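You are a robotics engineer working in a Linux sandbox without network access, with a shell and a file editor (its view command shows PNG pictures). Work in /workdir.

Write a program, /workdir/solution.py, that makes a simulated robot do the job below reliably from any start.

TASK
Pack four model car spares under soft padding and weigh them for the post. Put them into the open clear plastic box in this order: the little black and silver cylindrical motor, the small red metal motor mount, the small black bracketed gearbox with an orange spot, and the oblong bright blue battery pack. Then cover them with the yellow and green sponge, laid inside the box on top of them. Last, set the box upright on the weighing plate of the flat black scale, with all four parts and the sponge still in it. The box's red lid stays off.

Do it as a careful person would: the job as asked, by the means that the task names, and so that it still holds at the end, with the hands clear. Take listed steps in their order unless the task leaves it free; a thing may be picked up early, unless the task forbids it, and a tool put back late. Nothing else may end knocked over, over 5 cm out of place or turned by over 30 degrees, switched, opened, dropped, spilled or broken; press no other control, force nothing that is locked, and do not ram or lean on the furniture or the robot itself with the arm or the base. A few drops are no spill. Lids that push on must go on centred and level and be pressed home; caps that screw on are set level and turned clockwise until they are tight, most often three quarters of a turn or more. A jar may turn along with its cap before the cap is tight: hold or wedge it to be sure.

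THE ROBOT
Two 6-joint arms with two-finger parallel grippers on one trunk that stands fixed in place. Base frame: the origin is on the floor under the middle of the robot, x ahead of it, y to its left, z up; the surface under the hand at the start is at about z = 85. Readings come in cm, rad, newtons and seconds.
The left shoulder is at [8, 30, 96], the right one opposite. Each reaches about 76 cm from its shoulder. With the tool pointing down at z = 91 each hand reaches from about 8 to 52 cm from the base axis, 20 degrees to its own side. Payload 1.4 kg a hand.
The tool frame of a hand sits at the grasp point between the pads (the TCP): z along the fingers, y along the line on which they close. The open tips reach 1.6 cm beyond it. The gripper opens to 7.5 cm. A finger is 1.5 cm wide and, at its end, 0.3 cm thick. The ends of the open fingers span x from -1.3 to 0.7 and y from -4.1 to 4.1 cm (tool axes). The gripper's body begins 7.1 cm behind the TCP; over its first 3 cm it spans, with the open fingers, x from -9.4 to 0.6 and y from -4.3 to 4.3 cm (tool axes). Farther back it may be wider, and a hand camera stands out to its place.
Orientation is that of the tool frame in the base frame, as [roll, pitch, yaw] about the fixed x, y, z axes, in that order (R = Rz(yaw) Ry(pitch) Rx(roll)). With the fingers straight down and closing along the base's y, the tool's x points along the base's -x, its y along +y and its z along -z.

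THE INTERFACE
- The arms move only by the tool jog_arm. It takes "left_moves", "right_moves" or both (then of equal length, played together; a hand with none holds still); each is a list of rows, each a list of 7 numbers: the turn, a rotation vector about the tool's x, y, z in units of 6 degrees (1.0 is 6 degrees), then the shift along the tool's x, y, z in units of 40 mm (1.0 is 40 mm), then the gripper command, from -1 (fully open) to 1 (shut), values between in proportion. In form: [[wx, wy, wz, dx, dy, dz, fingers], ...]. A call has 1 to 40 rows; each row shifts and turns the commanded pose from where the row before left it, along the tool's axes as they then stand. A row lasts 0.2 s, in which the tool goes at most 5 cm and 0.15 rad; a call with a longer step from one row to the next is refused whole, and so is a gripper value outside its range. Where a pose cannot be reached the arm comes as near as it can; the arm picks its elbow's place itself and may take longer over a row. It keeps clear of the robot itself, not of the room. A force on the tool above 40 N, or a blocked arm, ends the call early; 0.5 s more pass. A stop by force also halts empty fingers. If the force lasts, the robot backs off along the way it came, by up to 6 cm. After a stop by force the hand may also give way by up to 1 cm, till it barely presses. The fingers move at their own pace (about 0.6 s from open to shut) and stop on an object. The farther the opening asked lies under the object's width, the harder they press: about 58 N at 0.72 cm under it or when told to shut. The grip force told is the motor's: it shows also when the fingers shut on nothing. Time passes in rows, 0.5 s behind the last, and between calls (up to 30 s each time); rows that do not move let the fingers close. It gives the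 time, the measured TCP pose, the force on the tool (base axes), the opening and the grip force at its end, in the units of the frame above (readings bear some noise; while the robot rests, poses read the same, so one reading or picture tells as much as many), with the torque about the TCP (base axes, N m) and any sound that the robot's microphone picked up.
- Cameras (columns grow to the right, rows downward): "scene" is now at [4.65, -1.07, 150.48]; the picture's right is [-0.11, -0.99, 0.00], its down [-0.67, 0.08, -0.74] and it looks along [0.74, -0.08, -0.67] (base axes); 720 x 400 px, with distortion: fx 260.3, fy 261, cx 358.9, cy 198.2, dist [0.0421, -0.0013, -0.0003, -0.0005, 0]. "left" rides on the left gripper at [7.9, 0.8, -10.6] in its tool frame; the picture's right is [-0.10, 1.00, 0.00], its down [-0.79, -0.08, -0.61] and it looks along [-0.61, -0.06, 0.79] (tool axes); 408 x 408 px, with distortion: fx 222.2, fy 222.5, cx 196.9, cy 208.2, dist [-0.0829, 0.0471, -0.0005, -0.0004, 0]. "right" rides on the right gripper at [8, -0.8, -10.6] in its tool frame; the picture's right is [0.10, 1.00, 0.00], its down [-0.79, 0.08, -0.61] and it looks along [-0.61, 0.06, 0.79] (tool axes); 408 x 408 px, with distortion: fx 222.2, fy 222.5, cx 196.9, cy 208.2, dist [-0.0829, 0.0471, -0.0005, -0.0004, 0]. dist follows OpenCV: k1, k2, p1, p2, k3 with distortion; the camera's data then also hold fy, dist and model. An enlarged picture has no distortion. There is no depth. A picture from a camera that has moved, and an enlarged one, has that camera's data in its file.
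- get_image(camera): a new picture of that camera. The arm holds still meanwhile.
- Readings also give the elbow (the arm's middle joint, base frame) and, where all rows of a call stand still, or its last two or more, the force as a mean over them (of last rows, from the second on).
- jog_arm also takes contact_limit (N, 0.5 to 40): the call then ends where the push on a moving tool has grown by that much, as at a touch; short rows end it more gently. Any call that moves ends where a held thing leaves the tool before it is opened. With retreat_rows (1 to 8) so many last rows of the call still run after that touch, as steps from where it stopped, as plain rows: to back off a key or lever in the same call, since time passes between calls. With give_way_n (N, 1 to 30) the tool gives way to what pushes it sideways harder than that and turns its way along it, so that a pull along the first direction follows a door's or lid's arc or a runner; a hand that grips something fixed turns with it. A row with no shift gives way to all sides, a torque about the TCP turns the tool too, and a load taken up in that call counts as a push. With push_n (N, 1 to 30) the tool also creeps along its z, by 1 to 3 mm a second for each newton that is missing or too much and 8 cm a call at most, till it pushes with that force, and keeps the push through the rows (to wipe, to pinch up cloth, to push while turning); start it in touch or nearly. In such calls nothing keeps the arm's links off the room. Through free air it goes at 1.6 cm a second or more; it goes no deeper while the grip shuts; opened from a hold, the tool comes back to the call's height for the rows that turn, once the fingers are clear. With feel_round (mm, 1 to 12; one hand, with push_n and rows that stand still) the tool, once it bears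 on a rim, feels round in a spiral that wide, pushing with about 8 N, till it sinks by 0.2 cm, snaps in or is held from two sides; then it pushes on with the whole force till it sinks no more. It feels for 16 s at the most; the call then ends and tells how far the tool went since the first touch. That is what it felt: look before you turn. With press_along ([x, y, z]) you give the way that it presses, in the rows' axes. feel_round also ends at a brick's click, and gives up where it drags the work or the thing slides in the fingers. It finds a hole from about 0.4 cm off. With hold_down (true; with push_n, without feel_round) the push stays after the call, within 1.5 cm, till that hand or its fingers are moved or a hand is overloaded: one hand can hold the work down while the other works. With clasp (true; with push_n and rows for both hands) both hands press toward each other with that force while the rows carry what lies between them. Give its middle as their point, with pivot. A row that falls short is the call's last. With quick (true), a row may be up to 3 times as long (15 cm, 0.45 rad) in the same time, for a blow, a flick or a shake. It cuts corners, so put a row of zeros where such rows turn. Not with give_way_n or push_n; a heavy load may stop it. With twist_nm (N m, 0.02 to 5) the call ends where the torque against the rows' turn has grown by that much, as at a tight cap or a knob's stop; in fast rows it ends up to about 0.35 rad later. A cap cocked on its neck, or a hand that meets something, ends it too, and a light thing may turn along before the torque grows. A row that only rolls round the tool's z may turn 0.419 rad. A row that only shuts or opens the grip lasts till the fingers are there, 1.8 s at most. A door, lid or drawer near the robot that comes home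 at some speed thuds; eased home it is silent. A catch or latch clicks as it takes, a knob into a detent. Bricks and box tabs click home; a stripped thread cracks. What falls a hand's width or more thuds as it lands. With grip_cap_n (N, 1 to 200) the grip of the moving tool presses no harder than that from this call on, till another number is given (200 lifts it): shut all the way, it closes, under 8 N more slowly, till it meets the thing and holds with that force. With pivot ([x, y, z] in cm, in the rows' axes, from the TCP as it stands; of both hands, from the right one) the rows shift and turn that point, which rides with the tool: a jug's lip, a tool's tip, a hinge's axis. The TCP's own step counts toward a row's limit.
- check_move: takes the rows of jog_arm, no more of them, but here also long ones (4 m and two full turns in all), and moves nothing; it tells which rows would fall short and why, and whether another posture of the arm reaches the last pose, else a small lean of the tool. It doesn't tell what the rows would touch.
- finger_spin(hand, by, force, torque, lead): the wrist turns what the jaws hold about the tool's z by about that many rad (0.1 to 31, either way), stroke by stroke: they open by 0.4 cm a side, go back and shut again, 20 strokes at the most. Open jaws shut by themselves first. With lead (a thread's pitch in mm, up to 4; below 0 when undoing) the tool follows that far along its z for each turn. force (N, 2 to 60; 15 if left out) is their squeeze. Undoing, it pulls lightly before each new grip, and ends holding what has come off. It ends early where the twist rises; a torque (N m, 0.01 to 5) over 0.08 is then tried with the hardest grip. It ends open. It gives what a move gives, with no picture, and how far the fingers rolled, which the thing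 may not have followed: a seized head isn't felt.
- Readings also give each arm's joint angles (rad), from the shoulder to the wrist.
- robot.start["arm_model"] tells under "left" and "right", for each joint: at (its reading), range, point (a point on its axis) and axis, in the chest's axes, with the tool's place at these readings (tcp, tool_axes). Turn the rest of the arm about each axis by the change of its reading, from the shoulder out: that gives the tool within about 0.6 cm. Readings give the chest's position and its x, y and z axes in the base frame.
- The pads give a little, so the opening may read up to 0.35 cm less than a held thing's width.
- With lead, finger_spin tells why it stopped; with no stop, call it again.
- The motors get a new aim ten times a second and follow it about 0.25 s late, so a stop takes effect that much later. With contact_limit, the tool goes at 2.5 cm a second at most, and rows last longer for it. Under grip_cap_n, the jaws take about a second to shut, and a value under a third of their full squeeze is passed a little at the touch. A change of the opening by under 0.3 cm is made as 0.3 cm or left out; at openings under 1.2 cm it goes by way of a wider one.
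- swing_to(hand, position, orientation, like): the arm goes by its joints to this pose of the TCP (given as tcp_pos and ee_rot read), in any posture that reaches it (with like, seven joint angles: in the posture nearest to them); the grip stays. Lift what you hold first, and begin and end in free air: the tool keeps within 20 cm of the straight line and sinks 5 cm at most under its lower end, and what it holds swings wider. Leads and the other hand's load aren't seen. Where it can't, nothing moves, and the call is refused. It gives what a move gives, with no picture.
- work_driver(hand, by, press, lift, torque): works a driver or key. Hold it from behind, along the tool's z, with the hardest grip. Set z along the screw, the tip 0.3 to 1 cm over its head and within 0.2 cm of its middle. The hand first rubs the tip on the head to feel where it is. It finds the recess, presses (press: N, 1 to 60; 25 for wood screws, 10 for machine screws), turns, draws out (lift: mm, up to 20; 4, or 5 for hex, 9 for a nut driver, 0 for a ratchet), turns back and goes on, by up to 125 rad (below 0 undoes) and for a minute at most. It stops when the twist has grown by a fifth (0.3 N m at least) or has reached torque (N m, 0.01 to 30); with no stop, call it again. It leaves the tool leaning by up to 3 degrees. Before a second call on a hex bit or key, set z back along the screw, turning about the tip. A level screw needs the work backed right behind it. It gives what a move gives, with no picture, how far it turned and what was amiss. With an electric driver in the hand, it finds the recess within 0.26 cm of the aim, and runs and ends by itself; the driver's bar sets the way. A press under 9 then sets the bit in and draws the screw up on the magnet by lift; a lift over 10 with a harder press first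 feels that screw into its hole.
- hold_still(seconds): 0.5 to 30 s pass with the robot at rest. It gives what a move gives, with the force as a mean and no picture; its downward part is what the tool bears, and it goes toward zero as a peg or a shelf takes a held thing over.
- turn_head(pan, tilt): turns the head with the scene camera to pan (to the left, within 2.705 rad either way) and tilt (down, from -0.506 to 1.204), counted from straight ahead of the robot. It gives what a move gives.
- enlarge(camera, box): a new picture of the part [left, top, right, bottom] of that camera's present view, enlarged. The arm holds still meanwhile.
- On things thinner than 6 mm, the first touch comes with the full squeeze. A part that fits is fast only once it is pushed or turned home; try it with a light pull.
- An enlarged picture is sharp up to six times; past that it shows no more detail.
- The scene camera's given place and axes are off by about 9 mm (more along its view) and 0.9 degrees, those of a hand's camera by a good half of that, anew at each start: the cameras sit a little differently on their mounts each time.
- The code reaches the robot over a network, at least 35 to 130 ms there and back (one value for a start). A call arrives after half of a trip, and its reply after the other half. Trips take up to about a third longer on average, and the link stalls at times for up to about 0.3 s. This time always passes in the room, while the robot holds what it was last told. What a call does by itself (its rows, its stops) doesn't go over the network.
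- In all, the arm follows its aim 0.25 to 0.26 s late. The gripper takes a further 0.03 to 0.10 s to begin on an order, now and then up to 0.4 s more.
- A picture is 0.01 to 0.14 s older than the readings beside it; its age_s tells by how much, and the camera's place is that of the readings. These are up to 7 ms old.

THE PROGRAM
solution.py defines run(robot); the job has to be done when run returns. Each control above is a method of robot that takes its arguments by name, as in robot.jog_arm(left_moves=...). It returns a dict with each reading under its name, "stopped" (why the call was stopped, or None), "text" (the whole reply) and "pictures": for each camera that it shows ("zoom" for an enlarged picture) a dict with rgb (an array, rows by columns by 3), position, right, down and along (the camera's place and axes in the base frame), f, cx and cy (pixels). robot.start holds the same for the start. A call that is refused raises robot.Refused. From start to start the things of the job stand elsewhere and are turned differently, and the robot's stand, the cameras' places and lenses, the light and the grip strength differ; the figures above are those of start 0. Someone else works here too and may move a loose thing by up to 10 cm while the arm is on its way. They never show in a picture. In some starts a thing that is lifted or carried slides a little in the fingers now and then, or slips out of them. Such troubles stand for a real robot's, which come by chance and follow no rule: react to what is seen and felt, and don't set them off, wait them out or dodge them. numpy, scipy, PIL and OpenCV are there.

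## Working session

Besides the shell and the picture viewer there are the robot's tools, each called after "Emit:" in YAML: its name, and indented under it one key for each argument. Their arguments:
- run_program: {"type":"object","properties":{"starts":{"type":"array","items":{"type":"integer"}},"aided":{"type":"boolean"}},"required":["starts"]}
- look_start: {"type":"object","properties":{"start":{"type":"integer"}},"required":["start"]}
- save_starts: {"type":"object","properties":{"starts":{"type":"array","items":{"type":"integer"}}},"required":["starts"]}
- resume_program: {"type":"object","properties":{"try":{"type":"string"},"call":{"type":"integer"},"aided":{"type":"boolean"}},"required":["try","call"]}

Start 0 reads:
time: 0.0
left_tcp_pos: [39.71, 30.0, 88.56]
left_ee_rot: [3.133, 0.002, 3.133]
left_wrist_force: [-0.3, 0.1, 0.6]
left_torque: [0.01, -0.01, 0.04]
left_grip_width: 7.49
left_gripper_force: 0.0
left_joint angles: [0.005, 0.466, 0.0, 1.627, 1.049, 1.58, -0.003]
left_elbow: [19.91, 29.9, 119.6]
right_tcp_pos: [39.39, -30.06, 88.47]
right_ee_rot: [3.135, -0.014, -3.138]
right_wrist_force: [-0.2, 1.0, -1.1]
right_torque: [0.02, -0.01, 0.02]
right_grip_width: 7.49
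right_gripper_force: 0.0
right_joint angles: [-0.005, 0.468, 0.0, 1.63, 1.058, 1.564, -0.007]
right_elbow: [19.92, -30.11, 119.58]
chest position: [-0.0, 0.0, 96.01]
chest axes: [[1.0, 0.0, 0.0], [0.0, 1.0, 0.0], [0.0, 0.0, 1.0]]
head pan, tilt: [-0.115, 0.733]
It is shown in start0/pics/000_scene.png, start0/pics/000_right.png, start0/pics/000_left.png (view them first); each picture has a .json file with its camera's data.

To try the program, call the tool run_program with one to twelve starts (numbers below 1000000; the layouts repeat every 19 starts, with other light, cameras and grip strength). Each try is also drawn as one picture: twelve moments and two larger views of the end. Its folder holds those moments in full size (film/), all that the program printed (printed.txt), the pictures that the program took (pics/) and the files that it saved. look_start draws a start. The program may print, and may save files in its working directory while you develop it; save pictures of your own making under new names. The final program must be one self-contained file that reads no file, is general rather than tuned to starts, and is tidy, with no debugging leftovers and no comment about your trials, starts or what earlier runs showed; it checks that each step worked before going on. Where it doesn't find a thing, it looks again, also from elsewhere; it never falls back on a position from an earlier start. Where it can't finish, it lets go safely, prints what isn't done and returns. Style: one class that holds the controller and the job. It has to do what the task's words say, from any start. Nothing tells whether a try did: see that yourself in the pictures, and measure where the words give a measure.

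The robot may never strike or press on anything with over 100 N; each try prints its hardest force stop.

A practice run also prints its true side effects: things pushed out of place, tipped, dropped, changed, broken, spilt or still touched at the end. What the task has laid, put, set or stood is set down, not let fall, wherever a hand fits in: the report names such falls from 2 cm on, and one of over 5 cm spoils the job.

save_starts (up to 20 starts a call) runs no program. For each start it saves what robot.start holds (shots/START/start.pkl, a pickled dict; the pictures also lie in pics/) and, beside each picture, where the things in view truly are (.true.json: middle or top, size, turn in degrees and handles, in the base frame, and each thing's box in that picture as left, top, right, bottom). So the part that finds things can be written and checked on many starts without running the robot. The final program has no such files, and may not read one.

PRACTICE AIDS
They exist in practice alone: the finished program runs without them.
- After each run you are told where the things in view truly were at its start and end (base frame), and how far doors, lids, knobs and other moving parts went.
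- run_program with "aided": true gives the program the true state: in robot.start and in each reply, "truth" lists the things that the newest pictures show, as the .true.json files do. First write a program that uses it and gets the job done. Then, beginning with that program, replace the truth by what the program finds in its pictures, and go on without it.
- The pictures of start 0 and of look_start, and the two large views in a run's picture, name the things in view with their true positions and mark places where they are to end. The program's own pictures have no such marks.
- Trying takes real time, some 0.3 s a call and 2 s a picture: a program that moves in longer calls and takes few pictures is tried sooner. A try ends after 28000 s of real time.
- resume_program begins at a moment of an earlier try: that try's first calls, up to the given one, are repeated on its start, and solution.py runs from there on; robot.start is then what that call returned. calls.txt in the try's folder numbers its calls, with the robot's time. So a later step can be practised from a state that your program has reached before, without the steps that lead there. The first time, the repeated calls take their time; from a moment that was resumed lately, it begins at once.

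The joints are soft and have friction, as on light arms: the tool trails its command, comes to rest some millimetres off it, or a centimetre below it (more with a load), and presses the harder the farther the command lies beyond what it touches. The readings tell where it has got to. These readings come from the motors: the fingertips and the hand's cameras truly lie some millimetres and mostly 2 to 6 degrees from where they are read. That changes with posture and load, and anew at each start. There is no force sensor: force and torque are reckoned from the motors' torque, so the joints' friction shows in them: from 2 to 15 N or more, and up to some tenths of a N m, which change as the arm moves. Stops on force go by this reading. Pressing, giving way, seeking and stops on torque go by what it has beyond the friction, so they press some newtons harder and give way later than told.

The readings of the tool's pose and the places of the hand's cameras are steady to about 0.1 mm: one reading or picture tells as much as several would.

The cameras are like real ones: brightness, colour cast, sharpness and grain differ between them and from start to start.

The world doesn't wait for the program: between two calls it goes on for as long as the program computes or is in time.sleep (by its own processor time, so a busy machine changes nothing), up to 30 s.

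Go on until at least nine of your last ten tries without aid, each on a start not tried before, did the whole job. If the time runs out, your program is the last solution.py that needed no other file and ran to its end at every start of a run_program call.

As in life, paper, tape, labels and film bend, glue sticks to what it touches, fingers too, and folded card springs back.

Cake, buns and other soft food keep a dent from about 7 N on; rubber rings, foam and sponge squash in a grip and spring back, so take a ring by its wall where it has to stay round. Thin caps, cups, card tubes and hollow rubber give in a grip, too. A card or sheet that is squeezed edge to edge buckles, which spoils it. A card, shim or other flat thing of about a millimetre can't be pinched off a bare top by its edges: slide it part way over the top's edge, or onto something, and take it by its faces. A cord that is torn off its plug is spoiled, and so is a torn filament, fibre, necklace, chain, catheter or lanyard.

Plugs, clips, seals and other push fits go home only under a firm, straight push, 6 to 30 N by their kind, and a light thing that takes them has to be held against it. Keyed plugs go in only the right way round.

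```bash
cd /workdir; ls -laR . | head -50; cat start0/pics/*.json; nproc; free -g; python3 -c "import cv2, numpy, scipy, PIL; print(cv2.__version__, numpy.__version__, scipy.__version__, PIL.__version__)"; python3 --version; pip list 2>/dev/null
```

```text
.:
total 16
drwxr-xr-x  4 agent agent 4096 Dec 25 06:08 .
drwxr-xr-x 22 root  root  4096 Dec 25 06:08 ..
drwxr-xr-x  2 agent agent 4096 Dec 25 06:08 pics
drwxr-xr-x  3 agent agent 4096 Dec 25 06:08 start0

./pics:
total 8
drwxr-xr-x 2 agent agent 4096 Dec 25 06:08 .
drwxr-xr-x 4 agent agent 4096 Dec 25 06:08 ..

./start0:
total 12
drwxr-xr-x 3 agent agent 4096 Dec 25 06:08 .
drwxr-xr-x 4 agent agent 4096 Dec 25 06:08 ..
drwxr-xr-x 2 agent agent 4096 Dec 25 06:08 pics

./start0/pics:
total 812
drwxr-xr-x 2 agent agent   4096 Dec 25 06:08 .
drwxr-xr-x 3 agent agent   4096 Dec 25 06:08 ..
-rw-r--r-- 1 agent agent    273 Jan  1  1970 000_left.json
-rw-r--r-- 1 agent agent 207422 Jan  1  1970 000_left.png
-rw-r--r-- 1 agent agent    274 Jan  1  1970 000_right.json
-rw-r--r-- 1 agent agent 183915 Jan  1  1970 000_right.png
-rw-r--r-- 1 agent agent    276 Jan  1  1970 000_scene.json
-rw-r--r-- 1 agent agent 416521 Jan  1  1970 000_scene.png
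{"position": [31.78, 30.7, 99.2], "right": [0.1074, 0.9941, 0.0102], "down": [0.7856, -0.0911, 0.612], "along": [0.6094, -0.0577, -0.7908], "f": 222.2, "cx": 196.9, "cy": 208.2, "fy": 222.5, "dist": [-0.0829, 0.0471, -0.0005, -0.0004, 0], "model": "radial", "age_s": 0.039}{"position": [31.53, -30.97, 99.19], "right": [-0.0989, 0.995, 0.0098], "down": [0.7952, 0.0731, 0.602], "along": [0.5983, 0.0672, -0.7984], "f": 222.2, "cx": 196.9, "cy": 208.2, "fy": 222.5, "dist": [-0.0829, 0.0471, -0.0005, -0.0004, 0], "model": "radial", "age_s": 0.019}{"position": [4.65, -1.07, 150.48], "right": [-0.1142, -0.9935, 0.0], "down": [-0.6652, 0.0764, -0.7427], "along": [0.7379, -0.0848, -0.6696], "f": 260.3, "cx": 358.9, "cy": 198.2, "fy": 261.0, "dist": [0.0421, -0.0013, -0.0003, -0.0005, 0], "model": "radial", "age_s": 0.017}2
               total        used        free      shared  buff/cache   available
Mem:               3           0           3           0           0           3
Swap:              0           0           0
4.12.0 2.3.5 1.16.1 12.3.0
Python 3.13.15
```

View /workdir/start0/pics/000_scene.png

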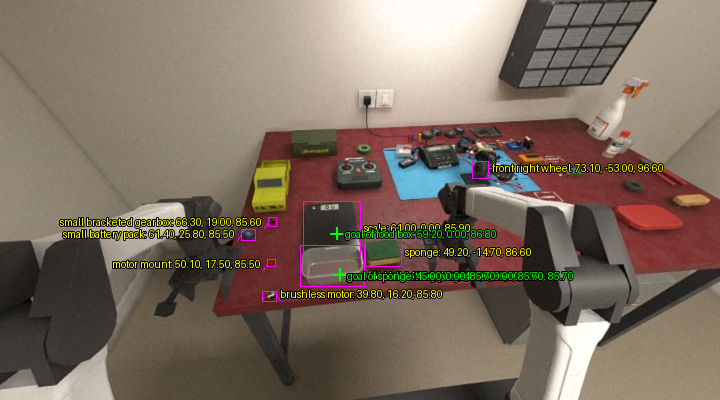

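View /workdir/start0/pics/000_right.png

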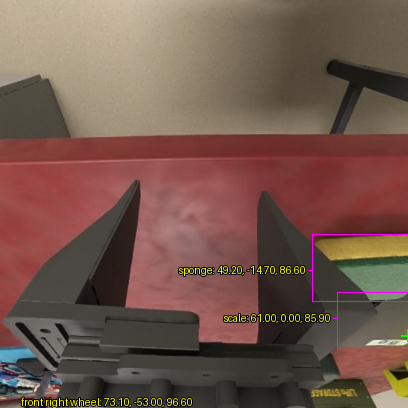

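View /workdir/start0/pics/000_left.png

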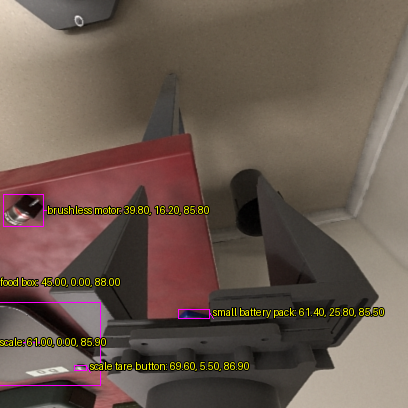

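Emit:
save_starts:
  starts: [0,1,2,3,4,5,6,7,8,9,10,11,12,13,14,15,16,17,18]

```text
shots/0: start.pkl, pics/000_scene.true.json, pics/000_right.true.json, pics/000_left.true.json
shots/1: start.pkl, pics/000_scene.true.json, pics/000_right.true.json, pics/000_left.true.json
shots/2: start.pkl, pics/000_scene.true.json, pics/000_right.true.json, pics/000_left.true.json
shots/3: start.pkl, pics/000_scene.true.json, pics/000_right.true.json, pics/000_left.true.json
shots/4: start.pkl, pics/000_scene.true.json, pics/000_right.true.json, pics/000_left.true.json
shots/5: start.pkl, pics/000_scene.true.json, pics/000_right.true.json, pics/000_left.true.json
shots/6: start.pkl, pics/000_scene.true.json, pics/000_right.true.json, pics/000_left.true.json
shots/7: start.pkl, pics/000_scene.true.json, pics/000_right.true.json, pics/000_left.true.json
shots/8: start.pkl, pics/000_scene.true.json, pics/000_right.true.json, pics/000_left.true.json
shots/9: start.pkl, pics/000_scene.true.json, pics/000_right.true.json, pics/000_left.true.json
shots/10: start.pkl, pics/000_scene.true.json, pics/000_right.true.json, pics/000_left.true.json
shots/11: start.pkl, pics/000_scene.true.json, pics/000_right.true.json, pics/000_left.true.json
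shots/12: start.pkl, pics/000_scene.true.json, pics/000_right.true.json, pics/000_left.true.json
shots/13: start.pkl, pics/000_scene.true.json, pics/000_right.true.json, pics/000_left.true.json
shots/14: start.pkl, pics/000_scene.true.json, pics/000_right.true.json, pics/000_left.true.json
shots/15: start.pkl, pics/000_scene.true.json, pics/000_right.true.json, pics/000_left.true.json
shots/16: start.pkl, pics/000_scene.true.json, pics/000_right.true.json, pics/000_left.true.json
shots/17: start.pkl, pics/000_scene.true.json, pics/000_right.true.json, pics/000_left.true.json
shots/18: start.pkl, pics/000_scene.true.json, pics/000_right.true.json, pics/000_left.true.json
```

```bash
cd /workdir; ls -la shots/0 shots/0/pics; cat shots/0/pics/000_scene.true.json; echo; cat shots/0/pics/000_left.true.json; python3 -c "
import pickle, numpy as np
s=pickle.load(open('shots/0/start.pkl','rb'))
def show(d,ind=0):
    for k,v in d.items():
        if isinstance(v,dict): print(' '*ind,k); show(v,ind+2)
        elif isinstance(v,np.ndarray): print(' '*ind,k,v.shape,v.dtype, v if v.size<10 else '')
        else: print(' '*ind,k,repr(v))
show(s)
"
```

```text
shots/0:
total 1840
drwxr-xr-x  3 agent agent    4096 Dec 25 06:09 .
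drwxr-xr-x 21 agent agent    4096 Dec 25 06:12 ..
drwxr-xr-x  2 agent agent    4096 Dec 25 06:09 pics
-rw-r--r--  1 agent agent 1867817 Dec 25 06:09 start.pkl

shots/0/pics:
total 848
drwxr-xr-x 2 agent agent   4096 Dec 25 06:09 .
drwxr-xr-x 3 agent agent   4096 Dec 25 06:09 ..
-rw-r--r-- 1 agent agent    273 Jan  1  1970 000_left.json
-rw-r--r-- 1 agent agent 209803 Jan  1  1970 000_left.png
-rw-r--r-- 1 agent agent   1580 Jan  1  1970 000_left.true.json
-rw-r--r-- 1 agent agent    274 Jan  1  1970 000_right.json
-rw-r--r-- 1 agent agent 189840 Jan  1  1970 000_right.png
-rw-r--r-- 1 agent agent   1526 Jan  1  1970 000_right.true.json
-rw-r--r-- 1 agent agent    276 Jan  1  1970 000_scene.json
-rw-r--r-- 1 agent agent 428084 Jan  1  1970 000_scene.png
-rw-r--r-- 1 agent agent   1673 Jan  1  1970 000_scene.true.json
{"time_s": 0.0, "things": [{"name": "brushless motor", "centre": [39.8, 16.2, 85.8], "size": [1.6, 2.1, 1.5], "yaw": 22.0, "tilt": 1, "foot_top_z": [85.0, 86.5], "box": [262, 291, 276, 301]}, {"name": "food box", "centre": [45.0, 0.0, 88.0], "size": [16.2, 9.0, 6.1], "yaw": -90.0, "tilt": 0, "foot_top_z": [85.0, 91.1], "box": [300, 245, 364, 286]}, {"name": "motor mount", "centre": [50.1, 17.5, 85.5], "size": [1.4, 1.9, 1.0], "yaw": -106.0, "tilt": 0, "foot_top_z": [85.0, 86.0], "box": [267, 259, 275, 266]}, {"name": "small bracketed gearbox", "centre": [66.3, 19.0, 85.6], "size": [2.3, 2.4, 1.2], "yaw": -36.0, "tilt": 0, "foot_top_z": [85.0, 86.2], "box": [268, 217, 276, 226]}, {"name": "small battery pack", "centre": [61.4, 25.8, 85.5], "size": [3.8, 2.3, 1.0], "yaw": -133.0, "tilt": 0, "foot_top_z": [85.0, 86.0], "box": [241, 229, 255, 240]}, {"name": "sponge", "centre": [49.2, -14.7, 86.6], "corners": [[52.4, -19.0, 85.3], [52.0, -10.1, 87.9], [46.0, -10.4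, 85.3], [46.4, -19.3, 85.3]], "top_z": 88.2, "box": [365, 239, 401, 266]}, {"name": "scale pan", "top": [59.2, 0.0, 86.8], "size": [14.6, 14.0], "yaw": 90.0}, {"name": "scale", "centre": [61.0, 0.0, 85.9], "size": [17.0, 22.0, 1.8], "yaw": 90.0, "tilt": 0, "foot_top_z": [85.0, 86.8], "box": [303, 201, 360, 257]}, {"name": "scale tare button", "centre": [69.6, 5.5, 86.9], "handles": [[69.6, 5.5, 87.1]], "moves": "slides", "axis": [0.0, 0.0, -1.0], "now": -0.0, "shut_open": [0.0, 0.2]}, {"name": "front right wheel", "centre": [73.1, -53.0, 96.6], "moves": "turns", "axis": [0.0, -0.97, -0.26], "pivot": [73.1, -53.0, 96.6], "now": -0.0, "shut_open": [0.0, 360.0], "box": [472, 161, 488, 178]}]}
{"time_s": 0.0, "things": [{"name": "brushless motor", "centre": [39.8, 16.2, 85.8], "size": [1.6, 2.1, 1.5], "yaw": 22.0, "tilt": 1, "foot_top_z": [85.0, 86.5], "box": [3, 194, 43, 226]}, {"name": "food box", "centre": [45.0, 0.0, 88.0], "size": [16.2, 9.0, 6.1], "yaw": -90.0, "tilt": 0, "foot_top_z": [85.0, 91.1], "box": [-17, 271, -9, 297]}, {"name": "motor mount", "centre": [50.1, 17.5, 85.5], "size": [1.4, 1.9, 1.0], "yaw": -106.0, "tilt": 0, "foot_top_z": [85.0, 86.0]}, {"name": "small bracketed gearbox", "centre": [66.3, 19.0, 85.6], "size": [2.3, 2.4, 1.2], "yaw": -36.0, "tilt": 0, "foot_top_z": [85.0, 86.2]}, {"name": "small battery pack", "centre": [61.4, 25.8, 85.5], "size": [3.8, 2.3, 1.0], "yaw": -133.0, "tilt": 0, "foot_top_z": [85.0, 86.0], "box": [178, 309, 209, 318]}, {"name": "sponge", "centre": [49.2, -14.7, 86.6], "corners": [[52.4, -19.0, 85.3], [52.0, -10.1, 87.9], [46.0, -10.4, 85.3], [46.4, -19.3, 85.3]], "top_z": 88.2}, {"name": "scale pan", "top": [59.2, 0.0, 86.8], "size": [14.6, 14.0], "yaw": 90.0}, {"name": "scale", "centre": [61.0, 0.0, 85.9], "size": [17.0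, 22.0, 1.8], "yaw": 90.0, "tilt": 0, "foot_top_z": [85.0, 86.8], "box": [-22, 302, 100, 385]}, {"name": "scale tare button", "centre": [69.6, 5.5, 86.9], "handles": [[69.6, 5.5, 87.1]], "moves": "slides", "axis": [0.0, 0.0, -1.0], "now": -0.0, "shut_open": [0.0, 0.2], "box": [74, 365, 86, 370]}, {"name": "front right wheel", "centre": [73.1, -53.0, 96.6], "moves": "turns", "axis": [0.0, -0.97, -0.26], "pivot": [73.1, -53.0, 96.6], "now": -0.0, "shut_open": [0.0, 360.0]}]} stopped None
 text 'time: 0.0\nleft_tcp_pos: [39.71, 30.0, 88.56]\nleft_ee_rot: [3.133, 0.002, 3.133]\nleft_wrist_force: [-0.3, 0.1, 0.6]\nleft_torque: [0.01, -0.01, 0.04]\nleft_grip_width: 7.49\nleft_gripper_force: 0.0\nleft_joint angles: [0.005, 0.466, 0.0, 1.627, 1.049, 1.58, -0.003]\nleft_elbow: [19.91, 29.9, 119.6]\nright_tcp_pos: [39.39, -30.06, 88.47]\nright_ee_rot: [3.135, -0.014, -3.138]\nright_wrist_force: [-0.2, 1.0, -1.1]\nright_torque: [0.02, -0.01, 0.02]\nright_grip_width: 7.49\nright_gripper_force: 0.0\nright_joint angles: [-0.005, 0.468, 0.0, 1.63, 1.058, 1.564, -0.007]\nright_elbow: [19.92, -30.11, 119.58]\nchest position: [-0.0, 0.0, 96.01]\nchest axes: [[1.0, 0.0, 0.0], [0.0, 1.0, 0.0], [0.0, 0.0, 1.0]]\nhead pan, tilt: [-0.115, 0.733]'
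 time 0.0
 left_tcp_pos [39.71, 30.0, 88.56]
 left_ee_rot [3.133, 0.002, 3.133]
 left_wrist_force [-0.3, 0.1, 0.6]
 left_torque [0.01, -0.01, 0.04]
 left_grip_width 7.49
 left_gripper_force 0.0
 left_joint angles [0.005, 0.466, 0.0, 1.627, 1.049, 1.58, -0.003]
 left_elbow [19.91, 29.9, 119.6]
 right_tcp_pos [39.39, -30.06, 88.47]
 right_ee_rot [3.135, -0.014, -3.138]
 right_wrist_force [-0.2, 1.0, -1.1]
 right_torque [0.02, -0.01, 0.02]
 right_grip_width 7.49
 right_gripper_force 0.0
 right_joint angles [-0.005, 0.468, 0.0, 1.63, 1.058, 1.564, -0.007]
 right_elbow [19.92, -30.11, 119.58]
 chest position [-0.0, 0.0, 96.01]
 chest axes [[1.0, 0.0, 0.0], [0.0, 1.0, 0.0], [0.0, 0.0, 1.0]]
 head pan, tilt [-0.115, 0.733]
 pictures
   scene
     position (3,) float64 [  4.65  -1.07 150.48]
     right (3,) float64 [-0.1142 -0.9935  0.    ]
     down (3,) float64 [-0.6652  0.0764 -0.7427]
     along (3,) float64 [ 0.7379 -0.0848 -0.6696]
     f 260.3
     cx 358.9
     cy 198.2
     fy 261.0
     dist (5,) float64 [ 0.0421 -0.0013 -0.0003 -0.0005  0.    ]
     model 'radial'
     age_s 0.017
     rgb (400, 720, 3) uint8 
   right
     position (3,) float64 [ 31.53 -30.97  99.19]
     right (3,) float64 [-0.0989  0.995   0.0098]
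     down (3,) float64 [0.7952 0.0731 0.602 ]
     along (3,) float64 [ 0.5983  0.0672 -0.7984]
     f 222.2
     cx 196.9
     cy 208.2
     fy 222.5
     dist (5,) float64 [-0.0829  0.0471 -0.0005 -0.0004  0.    ]
     model 'radial'
     age_s 0.019
     rgb (408, 408, 3) uint8 
   left
     position (3,) float64 [31.78 30.7  99.2 ]
     right (3,) float64 [0.1074 0.9941 0.0102]
     down (3,) float64 [ 0.7856 -0.0911  0.612 ]
     along (3,) float64 [ 0.6094 -0.0577 -0.7908]
     f 222.2
     cx 196.9
     cy 208.2
     fy 222.5
     dist (5,) float64 [-0.0829  0.0471 -0.0005 -0.0004  0.    ]
     model 'radial'
     age_s 0.039
     rgb (408, 408, 3) uint8 
 arm_model
   left
     at [0.00576, 0.46565, 0.0, 1.62595, 1.04894, 1.58005, -0.00279]
     range [[-2.58309, 3.01942], [-1.53589, 2.05949], [0.0, 0.0], [0.03491, 3.05433], [-1.53589, 1.53589], [0.03491, 3.10669], [-2.05949, 2.05949]]
     point [[6.0, 30.0, -4.09], [8.0, 29.99, 0.0], [8.0, 29.99, 0.0], [19.86, 29.92, 23.59], [44.09, 29.78, 16.6], [48.05, 29.76, 9.2], [44.1, 29.82, 5.67]]
     axis [[0.0, 0.0, -1.0], [0.0057, 1.0, 0.0], [0.0, 0.0, 0.0], [0.0057, 1.0, 0.0], [0.0057, 1.0, 0.0], [1.0, -0.0057, 0.001], [-0.0011, -0.0093, 1.0]]
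     slides [False, False, False, False, False, False, False]
     tcp [39.72, 29.97, -7.43]
     tool_axes [[-1.0, 0.0086, -0.001], [0.0086, 0.9999, 0.0093], [0.0011, 0.0093, -1.0]]
   right
     at [-0.00454, 0.4681, 0.0, 1.62961, 1.05749, 1.56329, -0.00733]
     range [[-2.58309, 3.01942], [-1.53589, 2.05949], [0.0, 0.0], [0.03491, 3.05433], [-1.53589, 1.53589], [0.03491, 3.10669], [-2.05949, 2.05949]]
     point [[6.0, -30.0, -4.09], [8.0, -30.01, 0.0], [8.0, -30.01, 0.0], [19.91, -30.06, 23.56], [44.11, -30.17, 16.43], [47.95, -30.19, 8.97], [43.96, -30.15, 5.5]]
     axis [[0.0, 0.0, 1.0], [0.0045, 1.0, 0.0], [0.0, 0.0, 0.0], [0.0045, 1.0, 0.0], [0.0045, 1.0, 0.0], [-0.9999, 0.0045, 0.0135], [-0.0135, 0.0076, -0.9999]]
     slides [False, False, False, False, False, False, False]
     tcp [39.38, -30.06, -7.54]
     tool_axes [[-0.9999, -0.0028, 0.0135], [-0.0027, 1.0, 0.0076], [-0.0135, 0.0076, -0.9999]]
```

```bash
cd /workdir; python3 -c "
import json, pickle, numpy as np, cv2
ims=[]
for i in range(19):
    t=json.load(open(f'shots/{i}/pics/000_scene.true.json'))
    s=pickle.load(open(f'shots/{i}/start.pkl','rb'))
    print('==',i, s['left_tcp_pos'], s['right_tcp_pos'], s['head pan, tilt'], s['pictures']['scene']['position'], s['chest position'], s['pictures']['scene']['f'], s['pictures']['left']['f'])
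    for th in t['things']:
        if th['name'] in ('front right wheel',): continue
        print('  ',th['name'], th.get('centre',th.get('top')), th.get('size'), th.get('yaw'), th.get('tilt'), th.get('corners',''))
    ims.append(s['pictures']['scene']['rgb'][:,:,::-1])
ims.append(ims[0]*0)
for k in range(0,20,4):
    m=np.vstack([np.hstack(ims[k:k+2]),np.hstack(ims[k+2:k+4])])
    cv2.imwrite(f'/tmp/m{k//4}.png',m)
"
```

```text
== 0 [39.71, 30.0, 88.56] [39.39, -30.06, 88.47] [-0.115, 0.733] [  4.65  -1.07 150.48] [-0.0, 0.0, 96.01] 260.3 222.2
   brushless motor [39.8, 16.2, 85.8] [1.6, 2.1, 1.5] 22.0 1 
   food box [45.0, 0.0, 88.0] [16.2, 9.0, 6.1] -90.0 0 
   motor mount [50.1, 17.5, 85.5] [1.4, 1.9, 1.0] -106.0 0 
   small bracketed gearbox [66.3, 19.0, 85.6] [2.3, 2.4, 1.2] -36.0 0 
   small battery pack [61.4, 25.8, 85.5] [3.8, 2.3, 1.0] -133.0 0 
   sponge [49.2, -14.7, 86.6] None None None [[52.4, -19.0, 85.3], [52.0, -10.1, 87.9], [46.0, -10.4, 85.3], [46.4, -19.3, 85.3]]
   scale pan [59.2, 0.0, 86.8] [14.6, 14.0] 90.0 None 
   scale [61.0, 0.0, 85.9] [17.0, 22.0, 1.8] 90.0 0 
   scale tare button [69.6, 5.5, 86.9] None None None 
== 1 [28.02, 57.67, 89.03] [39.71, -30.02, 88.56] [0.136, 0.775] [  4.41   1.23 150.09] [-0.02, -0.01, 95.99] 298.3 222.2
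   brushless motor [49.7, 31.8, 85.8] [1.6, 2.1, 1.5] 88.0 1 
   food box [51.8, 6.4, 88.0] [16.2, 9.0, 6.1] -89.0 0 
   motor mount [68.2, 17.6, 85.5] [1.4, 1.9, 1.0] 68.0 0 
   small bracketed gearbox [62.7, 18.4, 85.6] [2.3, 2.4, 1.2] -153.0 0 
   small battery pack [58.1, 31.3, 85.5] [3.8, 2.3, 1.0] -63.0 0 
   sponge [59.7, -24.6, 86.6] None None None [[63.7, -21.0, 86.7], [57.9, -19.5, 85.3], [55.7, -28.2, 85.3], [61.5, -29.7, 85.3]]
   scale pan [69.2, 5.0, 86.8] [14.6, 14.0] 90.0 None 
== 2 [39.83, 29.75, 88.56] [39.7, -29.75, 88.43] [0.272, 1.098] [  2.06   1.86 147.5 ] [0.02, -0.0, 95.99] 268.3 222.2
   brushless motor [43.1, 16.8, 85.8] [1.6, 2.1, 1.5] 4.0 1 
   food box [45.0, -5.0, 88.0] [16.2, 9.0, 6.1] -90.0 0 
   motor mount [55.8, 19.7, 85.5] [1.4, 1.9, 1.0] -108.0 0 
   small bracketed gearbox [60.4, 9.4, 85.6] [2.3, 2.4, 1.2] 109.0 0 
   small battery pack [45.0, 9.3, 85.5] [3.8, 2.3, 1.0] 174.0 0 
   sponge [50.8, -23.1, 86.6] None None None [[56.1, -24.2, 86.7], [49.8, -17.8, 87.9], [45.5, -22.0, 85.3], [51.8, -28.4, 85.3]]
   scale pan [59.2, -5.0, 86.8] [14.6, 14.0] 90.0 None 
   scale [61.0, -5.0, 85.9] [17.0, 22.0, 1.8] 90.0 0 
   scale tare button [69.6, 0.5, 86.9] None None None 
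   light kit lead [74.3, -58.5, 85.9] [2.9, 5.7, 0.7] -90.0 8 
== 3 [39.72, 30.32, 88.48] [39.82, -30.18, 88.38] [-0.166, 1.005] [  2.92  -1.26 148.16] [0.0, 0.02, 96.0] 279.7 222.2
   brushless motor [43.4, 23.5, 85.8] [1.6, 2.1, 1.5] 148.0 1 
   food box [45.0, -5.0, 88.0] [16.2, 9.0, 6.1] -90.0 0 
   motor mount [39.1, 6.9, 85.5] [1.4, 1.9, 1.0] -172.0 0 
   small bracketed gearbox [60.9, 10.2, 85.6] [2.3, 2.4, 1.2] -84.0 0 
   small battery pack [48.4, 21.4, 85.5] [3.8, 2.3, 1.0] 104.0 0 
   sponge [50.9, -34.9, 86.6] None None None [[55.8, -32.6, 87.9], [50.6, -29.5, 85.3], [46.0, -37.2, 85.3], [51.2, -40.3, 86.7]]
   scale pan [59.2, -5.0, 86.8] [14.6, 14.0] 90.0 None 
   scale [61.0, -5.0, 85.9] [17.0, 22.0, 1.8] 90.0 0 
   scale tare button [69.6, 0.5, 86.9] None None None 
   light kit lead [74.3, -58.5, 85.9] [2.9, 5.7, 0.7] -90.0 8 
== 4 [39.6, 30.08, 88.76] [39.71, -29.96, 88.47] [-0.157, 0.977] [  3.12  -1.22 148.37] [-0.0, -0.0, 95.98] 320.8 222.2
   brushless motor [41.2, 23.1, 85.8] [1.6, 2.1, 1.5] 7.0 1 
   food box [45.0, -5.0, 88.0] [16.2, 9.0, 6.1] -90.0 0 
   motor mount [41.7, 18.1, 85.5] [1.4, 1.9, 1.0] 112.0 0 
   small bracketed gearbox [59.1, 14.6, 85.6] [2.3, 2.4, 1.2] 146.0 0 
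   small battery pack [61.0, 22.6, 85.5] [3.8, 2.3, 1.0] 150.0 0 
   sponge [62.7, -24.0, 86.6] None None None [[67.5, -21.5, 85.3], [58.6, -20.6, 86.7], [57.9, -26.5, 85.3], [66.9, -27.4, 85.3]]
   scale pan [59.2, -5.0, 86.8] [14.6, 14.0] 90.0 None 
   scale [61.0, -5.0, 85.9] [17.0, 22.0, 1.8] 90.0 0 
   scale tare button [69.6, 0.5, 86.9] None None None 
   light kit lead [74.3, -58.5, 85.9] [2.9, 5.7, 0.7] -90.0 8 
== 5 [39.82, 29.79, 88.51] [39.84, -30.32, 88.41] [0.113, 1.031] [  2.77   0.83 147.96] [-0.01, -0.01, 96.01] 263.4 222.2
   brushless motor [40.2, 18.0, 85.8] [1.6, 2.1, 1.5] 135.0 1 
   food box [45.0, -5.0, 88.0] [16.2, 9.0, 6.1] -90.0 0 
   motor mount [49.1, 12.8, 85.5] [1.4, 1.9, 1.0] -2.0 0 
   small bracketed gearbox [64.9, 19.0, 85.6] [2.3, 2.4, 1.2] -3.0 0 
   small battery pack [46.2, 8.0, 85.5] [3.8, 2.3, 1.0] -156.0 0 
   sponge [52.8, -29.3, 86.6] None None None [[57.8, -27.3, 86.7], [52.9, -23.9, 85.3], [47.8, -31.3, 85.3], [52.7, -34.7, 85.3]]
   scale pan [59.2, -5.0, 86.8] [14.6, 14.0] 90.0 None 
   scale [61.0, -5.0, 85.9] [17.0, 22.0, 1.8] 90.0 0 
   scale tare button [69.6, 0.5, 86.9] None None None 
== 6 [39.66, 30.07, 88.52] [39.8, -29.81, 88.45] [-0.166, 0.813] [  4.15  -1.46 149.75] [0.0, 0.02, 96.0] 323.2 222.2
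   brushless motor [46.0, 7.6, 85.8] [1.6, 2.1, 1.5] -134.0 1 
   food box [45.0, -5.0, 88.0] [16.2, 9.0, 6.1] -90.0 0 
   motor mount [45.1, 16.7, 85.5] [1.4, 1.9, 1.0] 132.0 0 
   small bracketed gearbox [56.1, 12.0, 85.6] [2.3, 2.4, 1.2] -178.0 0 
   small battery pack [57.2, 21.6, 85.5] [3.8, 2.3, 1.0] 117.0 0 
   sponge [49.4, -30.2, 86.6] None None None [[54.7, -31.2, 85.3], [48.3, -24.9, 86.7], [44.1, -29.2, 85.3], [50.5, -35.5, 85.3]]
   scale pan [59.2, -5.0, 86.8] [14.6, 14.0] 90.0 None 
   scale [61.0, -5.0, 85.9] [17.0, 22.0, 1.8] 90.0 0 
   scale tare button [69.6, 0.5, 86.9] None None None 
   light kit lead [74.3, -58.5, 85.9] [2.9, 5.7, 0.7] -90.0 8 
== 7 [39.58, 29.97, 88.57] [30.63, -29.99, 88.41] [-0.278, 1.059] [  2.33  -1.98 147.76] [-0.02, 0.02, 96.0] 247.6 222.2
   brushless motor [39.0, 5.5, 85.8] [1.6, 2.1, 1.5] 114.0 1 
   food box [42.2, -9.9, 88.0] [16.2, 9.0, 6.1] -96.0 0 
   motor mount [52.6, 3.0, 85.5] [1.4, 1.9, 1.0] 70.0 0 
   small bracketed gearbox [62.9, 2.8, 85.6] [2.3, 2.4, 1.2] 93.0 0 
   small battery pack [43.7, 2.3, 85.5] [3.8, 2.3, 1.0] -69.0 0 
   sponge [45.3, -25.7, 86.6] None None None [[50.4, -27.3, 86.7], [48.8, -21.6, 85.3], [40.2, -24.1, 85.3], [41.8, -29.8, 85.3]]
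   scale pan [59.2, -10.0, 86.8] [14.6, 14.0] 90.0 None 
   scale [61.0, -10.0, 85.9] [17.0, 22.0, 1.8] 90.0 0 
== 8 [39.81, 29.75, 88.41] [30.83, -30.24, 88.44] [-0.44, 0.981] [  2.45  -3.32 148.35] [0.01, -0.0, 95.99] 285.9 222.2
   brushless motor [39.1, 13.3, 85.8] [1.6, 2.1, 1.5] 94.0 1 
   food box [40.0, -10.0, 88.0] [16.2, 9.0, 6.1] -90.0 0 
   motor mount [40.6, 1.9, 85.5] [1.4, 1.9, 1.0] 33.0 0 
   small bracketed gearbox [49.7, 18.8, 85.6] [2.3, 2.4, 1.2] -138.0 0 
   small battery pack [48.8, 13.8, 85.5] [3.8, 2.3, 1.0] 75.0 0 
   sponge [43.4, -33.8, 86.6] None None None [[48.0, -36.5, 86.7], [44.2, -28.5, 85.3], [38.8, -31.1, 86.7], [42.6, -39.1, 87.9]]
   scale pan [54.2, -10.0, 86.8] [14.6, 14.0] 90.0 None 
   scale [56.0, -10.0, 85.9] [17.0, 22.0, 1.8] 90.0 0 
   scale tare button [64.6, -4.5, 86.9] None None None 
   pickup body shell [78.9, 10.5, 88.8] [10.4, 25.0, 7.7] -90.0 0 
== 9 [39.66, 29.95, 88.5] [39.93, -30.21, 88.42] [0.044, 0.906] [  3.7    0.37 148.95] [0.0, -0.02, 96.0] 292.5 222.2
   brushless motor [57.4, 11.1, 85.8] [1.6, 2.1, 1.5] 32.0 1 
   food box [45.0, -10.0, 88.0] [16.2, 9.0, 6.1] -90.0 0 
   motor mount [42.1, 2.0, 85.5] [1.4, 1.9, 1.0] 152.0 0 
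   small bracketed gearbox [60.0, 17.2, 85.6] [2.3, 2.4, 1.2] -13.0 0 
   small battery pack [42.7, 12.8, 85.5] [3.8, 2.3, 1.0] 138.0 0 
   sponge [58.0, -32.8, 86.6] None None None [[63.4, -32.2, 85.3], [59.5, -27.6, 86.7], [52.6, -33.4, 87.9], [56.5, -38.0, 86.7]]
   scale pan [59.2, -10.0, 86.8] [14.6, 14.0] 90.0 None 
   scale [61.0, -10.0, 85.9] [17.0, 22.0, 1.8] 90.0 0 
   scale tare button [69.6, -4.5, 86.9] None None None 
== 10 [39.73, 29.99, 88.52] [39.76, -30.23, 88.45] [0.347, 0.979] [  2.74   2.65 148.36] [0.0, -0.0, 96.01] 258.5 222.2
   brushless motor [39.8, 10.4, 85.8] [1.6, 2.1, 1.5] 44.0 1 
   food box [51.7, -6.3, 88.0] [16.2, 9.0, 6.1] -48.0 0 
   motor mount [59.8, 17.5, 85.5] [1.4, 1.9, 1.0] 120.0 0 
   small bracketed gearbox [50.7, 7.8, 85.6] [2.3, 2.4, 1.2] -45.0 0 
   small battery pack [51.6, 23.2, 85.5] [3.8, 2.3, 1.0] 117.0 0 
   sponge [74.7, -18.0, 86.6] None None None [[76.0, -12.7, 86.7], [70.4, -14.7, 85.3], [73.3, -23.2, 85.3], [79.0, -21.2, 85.3]]
   scale pan [66.6, 3.0, 86.8] [14.6, 14.0] 135.0 None 
   pickup body shell [69.6, 35.0, 88.8] [10.4, 25.0, 7.7] -45.0 0 
   scale [67.9, 4.2, 85.9] [17.0, 22.0, 1.8] 135.0 0 
== 11 [39.4, 29.96, 89.1] [39.74, -30.03, 88.45] [-0.279, 0.991] [  2.83  -2.13 148.28] [-0.0, -0.01, 95.99] 302.4 222.2
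   brushless motor [41.3, 14.1, 85.8] [1.6, 2.1, 1.5] 180.0 1 
   food box [45.0, -5.0, 88.0] [16.2, 9.0, 6.1] -90.0 0 
   motor mount [49.0, 17.7, 85.5] [1.4, 1.9, 1.0] 33.0 0 
   small bracketed gearbox [68.0, 17.2, 85.6] [2.3, 2.4, 1.2] 1.0 0 
   small battery pack [47.1, 12.4, 85.5] [3.8, 2.3, 1.0] -22.0 0 
   sponge [51.3, -29.2, 86.6] None None None [[54.3, -33.7, 85.3], [54.2, -24.7, 85.3], [48.3, -24.7, 85.3], [48.3, -33.7, 86.7]]
   scale pan [59.2, -5.0, 86.8] [14.6, 14.0] 90.0 None 
   scale [61.0, -5.0, 85.9] [17.0, 22.0, 1.8] 90.0 0 
   scale tare button [69.6, 0.5, 86.9] None None None 
   light kit lead [74.3, -58.5, 85.9] [2.9, 5.7, 0.7] -90.0 8 
== 12 [39.65, 30.16, 88.5] [39.63, -30.15, 88.42] [-0.093, 1.056] [  2.61  -0.67 147.79] [-0.01, 0.0, 96.0] 323.3 222.2
   brushless motor [48.3, 22.8, 85.8] [1.6, 2.1, 1.5] -52.0 1 
   food box [45.0, -5.0, 88.0] [16.2, 9.0, 6.1] -90.0 0 
   motor mount [42.4, 15.9, 85.5] [1.4, 1.9, 1.0] -90.0 0 
   small bracketed gearbox [56.0, 21.8, 85.6] [2.3, 2.4, 1.2] -77.0 0 
   small battery pack [42.8, 22.3, 85.5] [3.8, 2.3, 1.0] -126.0 0 
   sponge [50.9, -28.2, 86.6] None None None [[55.4, -25.2, 85.3], [49.8, -22.9, 86.7], [46.4, -31.2, 87.9], [52.0, -33.5, 85.3]]
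   scale pan [59.2, -5.0, 86.8] [14.6, 14.0] 90.0 None 
   scale [61.0, -5.0, 85.9] [17.0, 22.0, 1.8] 90.0 0 
   scale tare button [69.6, 0.5, 86.9] None None None 
   light kit lead [74.3, -58.5, 85.9] [2.9, 5.7, 0.7] -90.0 8 
== 13 [39.87, 30.07, 88.58] [39.7, -30.1, 88.46] [-0.033, 0.979] [  3.2   -0.26 148.36] [-0.01, 0.01, 95.99] 328.8 222.2
   brushless motor [44.8, 23.9, 85.8] [1.6, 2.1, 1.5] -103.0 1 
   food box [42.7, -10.8, 88.0] [16.2, 9.0, 6.1] -93.0 0 
   motor mount [58.1, 19.7, 85.5] [1.4, 1.9, 1.0] 138.0 0 
   small bracketed gearbox [65.7, 20.3, 85.6] [2.3, 2.4, 1.2] 31.0 0 
   small battery pack [49.3, 14.3, 85.5] [3.8, 2.3, 1.0] -32.0 0 
   sponge [46.6, -26.8, 86.6] None None None [[49.9, -22.5, 85.3], [43.9, -22.1, 86.7], [43.3, -31.1, 87.9], [49.3, -31.5, 85.3]]
   scale pan [59.2, -5.0, 86.8] [14.6, 14.0] 90.0 None 
   scale [61.0, -5.0, 85.9] [17.0, 22.0, 1.8] 90.0 0 
   scale tare button [69.6, 0.5, 86.9] None None None 
   light kit lead [74.3, -58.5, 85.9] [2.9, 5.7, 0.7] -90.0 8 
== 14 [39.69, 30.05, 88.56] [39.45, -30.01, 88.48] [0.246, 0.712] [  4.53   2.3  150.68] [-0.02, 0.01, 96.01] 253.6 222.2
   brushless motor [43.3, 12.7, 85.8] [1.6, 2.1, 1.5] 22.0 1 
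   food box [54.7, -9.1, 88.0] [16.2, 9.0, 6.1] -53.0 0 
   motor mount [53.9, 22.7, 85.5] [1.4, 1.9, 1.0] -35.0 0 
   small bracketed gearbox [47.1, 8.3, 85.6] [2.3, 2.4, 1.2] 28.0 0 
   small battery pack [47.7, 16.3, 85.5] [3.8, 2.3, 1.0] -166.0 0 
   sponge [76.7, -24.9, 86.6] None None None [[81.1, -21.9, 85.3], [75.6, -19.6, 85.3], [72.2, -27.9, 86.7], [77.7, -30.2, 85.3]]
   scale pan [66.6, 3.0, 86.8] [14.6, 14.0] 135.0 None 
   pickup body shell [69.6, 35.0, 88.8] [10.4, 25.0, 7.7] -45.0 0 
   scale [67.9, 4.2, 85.9] [17.0, 22.0, 1.8] 135.0 0 
== 15 [39.8, 30.32, 88.47] [39.78, -30.03, 88.29] [-0.178, 0.794] [  4.24  -1.6  149.92] [-0.01, -0.0, 96.0] 297.5 222.2
   brushless motor [45.4, 19.0, 85.8] [1.6, 2.1, 1.5] -7.0 1 
   food box [45.0, -5.0, 88.0] [16.2, 9.0, 6.1] -90.0 0 
   motor mount [52.9, 7.5, 85.5] [1.4, 1.9, 1.0] -45.0 0 
   small bracketed gearbox [47.1, 11.4, 85.6] [2.3, 2.4, 1.2] 54.0 0 
   small battery pack [61.3, 20.5, 85.5] [3.8, 2.3, 1.0] -165.0 0 
   sponge [56.4, -29.2, 86.6] None None None [[61.1, -31.8, 85.3], [57.0, -23.8, 87.9], [51.7, -26.6, 85.3], [55.8, -34.6, 85.3]]
   scale pan [59.2, -5.0, 86.8] [14.6, 14.0] 90.0 None 
   scale [61.0, -5.0, 85.9] [17.0, 22.0, 1.8] 90.0 0 
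   scale tare button [69.6, 0.5, 86.9] None None None 
== 16 [39.65, 29.94, 88.49] [39.8, -30.28, 88.4] [0.068, 0.892] [  3.78   0.56 149.07] [-0.01, -0.0, 95.99] 257.9 222.2
   brushless motor [48.8, 12.0, 85.8] [1.6, 2.1, 1.5] -67.0 1 
   food box [42.5, -10.7, 88.0] [16.2, 9.0, 6.1] -81.0 0 
   motor mount [53.5, 1.1, 85.5] [1.4, 1.9, 1.0] -20.0 0 
   small bracketed gearbox [55.3, 9.0, 85.6] [2.3, 2.4, 1.2] 105.0 0 
   small battery pack [40.0, 10.4, 85.5] [3.8, 2.3, 1.0] -92.0 0 
   sponge [57.9, -34.0, 86.6] None None None [[62.5, -31.2, 85.3], [57.1, -28.7, 86.7], [53.3, -36.8, 87.9], [58.7, -39.3, 86.7]]
   scale pan [59.2, -10.0, 86.8] [14.6, 14.0] 90.0 None 
   scale [61.0, -10.0, 85.9] [17.0, 22.0, 1.8] 90.0 0 
   scale tare button [69.6, -4.5, 86.9] None None None 
== 17 [39.81, 30.0, 88.55] [39.74, -30.09, 88.49] [-0.391, 0.899] [  3.13  -3.19 149.02] [-0.01, -0.02, 96.0] 295.5 222.2
   brushless motor [46.4, 8.4, 85.8] [1.6, 2.1, 1.5] -74.0 1 
   food box [43.5, -6.7, 88.0] [16.2, 9.0, 6.1] 90.0 0 
   motor mount [53.2, 6.7, 85.5] [1.4, 1.9, 1.0] 178.0 0 
   small bracketed gearbox [63.1, 12.4, 85.6] [2.3, 2.4, 1.2] 101.0 0 
   small battery pack [41.9, 16.9, 85.5] [3.8, 2.3, 1.0] -99.0 0 
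   sponge [52.3, -27.2, 86.6] None None None [[57.6, -28.0, 87.9], [55.0, -22.6, 86.7], [47.0, -26.4, 85.3], [49.6, -31.8, 86.7]]
   scale pan [59.2, -5.0, 86.8] [14.6, 14.0] 90.0 None 
   scale [61.0, -5.0, 85.9] [17.0, 22.0, 1.8] 90.0 0 
   scale tare button [69.6, 0.5, 86.9] None None None 
   light kit lead [74.3, -58.5, 85.9] [2.9, 5.7, 0.7] -90.0 8 
== 18 [39.97, 30.33, 88.52] [39.85, -30.22, 88.43] [-0.11, 0.73] [  4.67  -1.03 150.52] [-0.0, -0.01, 95.98] 251.9 222.2
   brushless motor [44.9, 7.2, 85.8] [1.6, 2.1, 1.5] -99.0 1 
   food box [45.0, -5.0, 88.0] [16.2, 9.0, 6.1] -90.0 0 
   motor mount [39.9, 13.1, 85.5] [1.4, 1.9, 1.0] -113.0 0 
   small bracketed gearbox [55.6, 19.1, 85.6] [2.3, 2.4, 1.2] -6.0 0 
   small battery pack [64.0, 18.4, 85.5] [3.8, 2.3, 1.0] -2.0 0 
   sponge [60.9, -21.1, 86.6] None None None [[66.1, -22.3, 87.9], [64.1, -16.7, 85.3], [55.7, -19.9, 85.3], [57.8, -25.5, 86.7]]
   scale pan [59.2, -5.0, 86.8] [14.6, 14.0] 90.0 None 
   scale [61.0, -5.0, 85.9] [17.0, 22.0, 1.8] 90.0 0 
   scale tare button [69.6, 0.5, 86.9] None None None 
   light kit lead [74.3, -58.5, 85.9] [2.9, 5.7, 0.7] -90.0 8 
```

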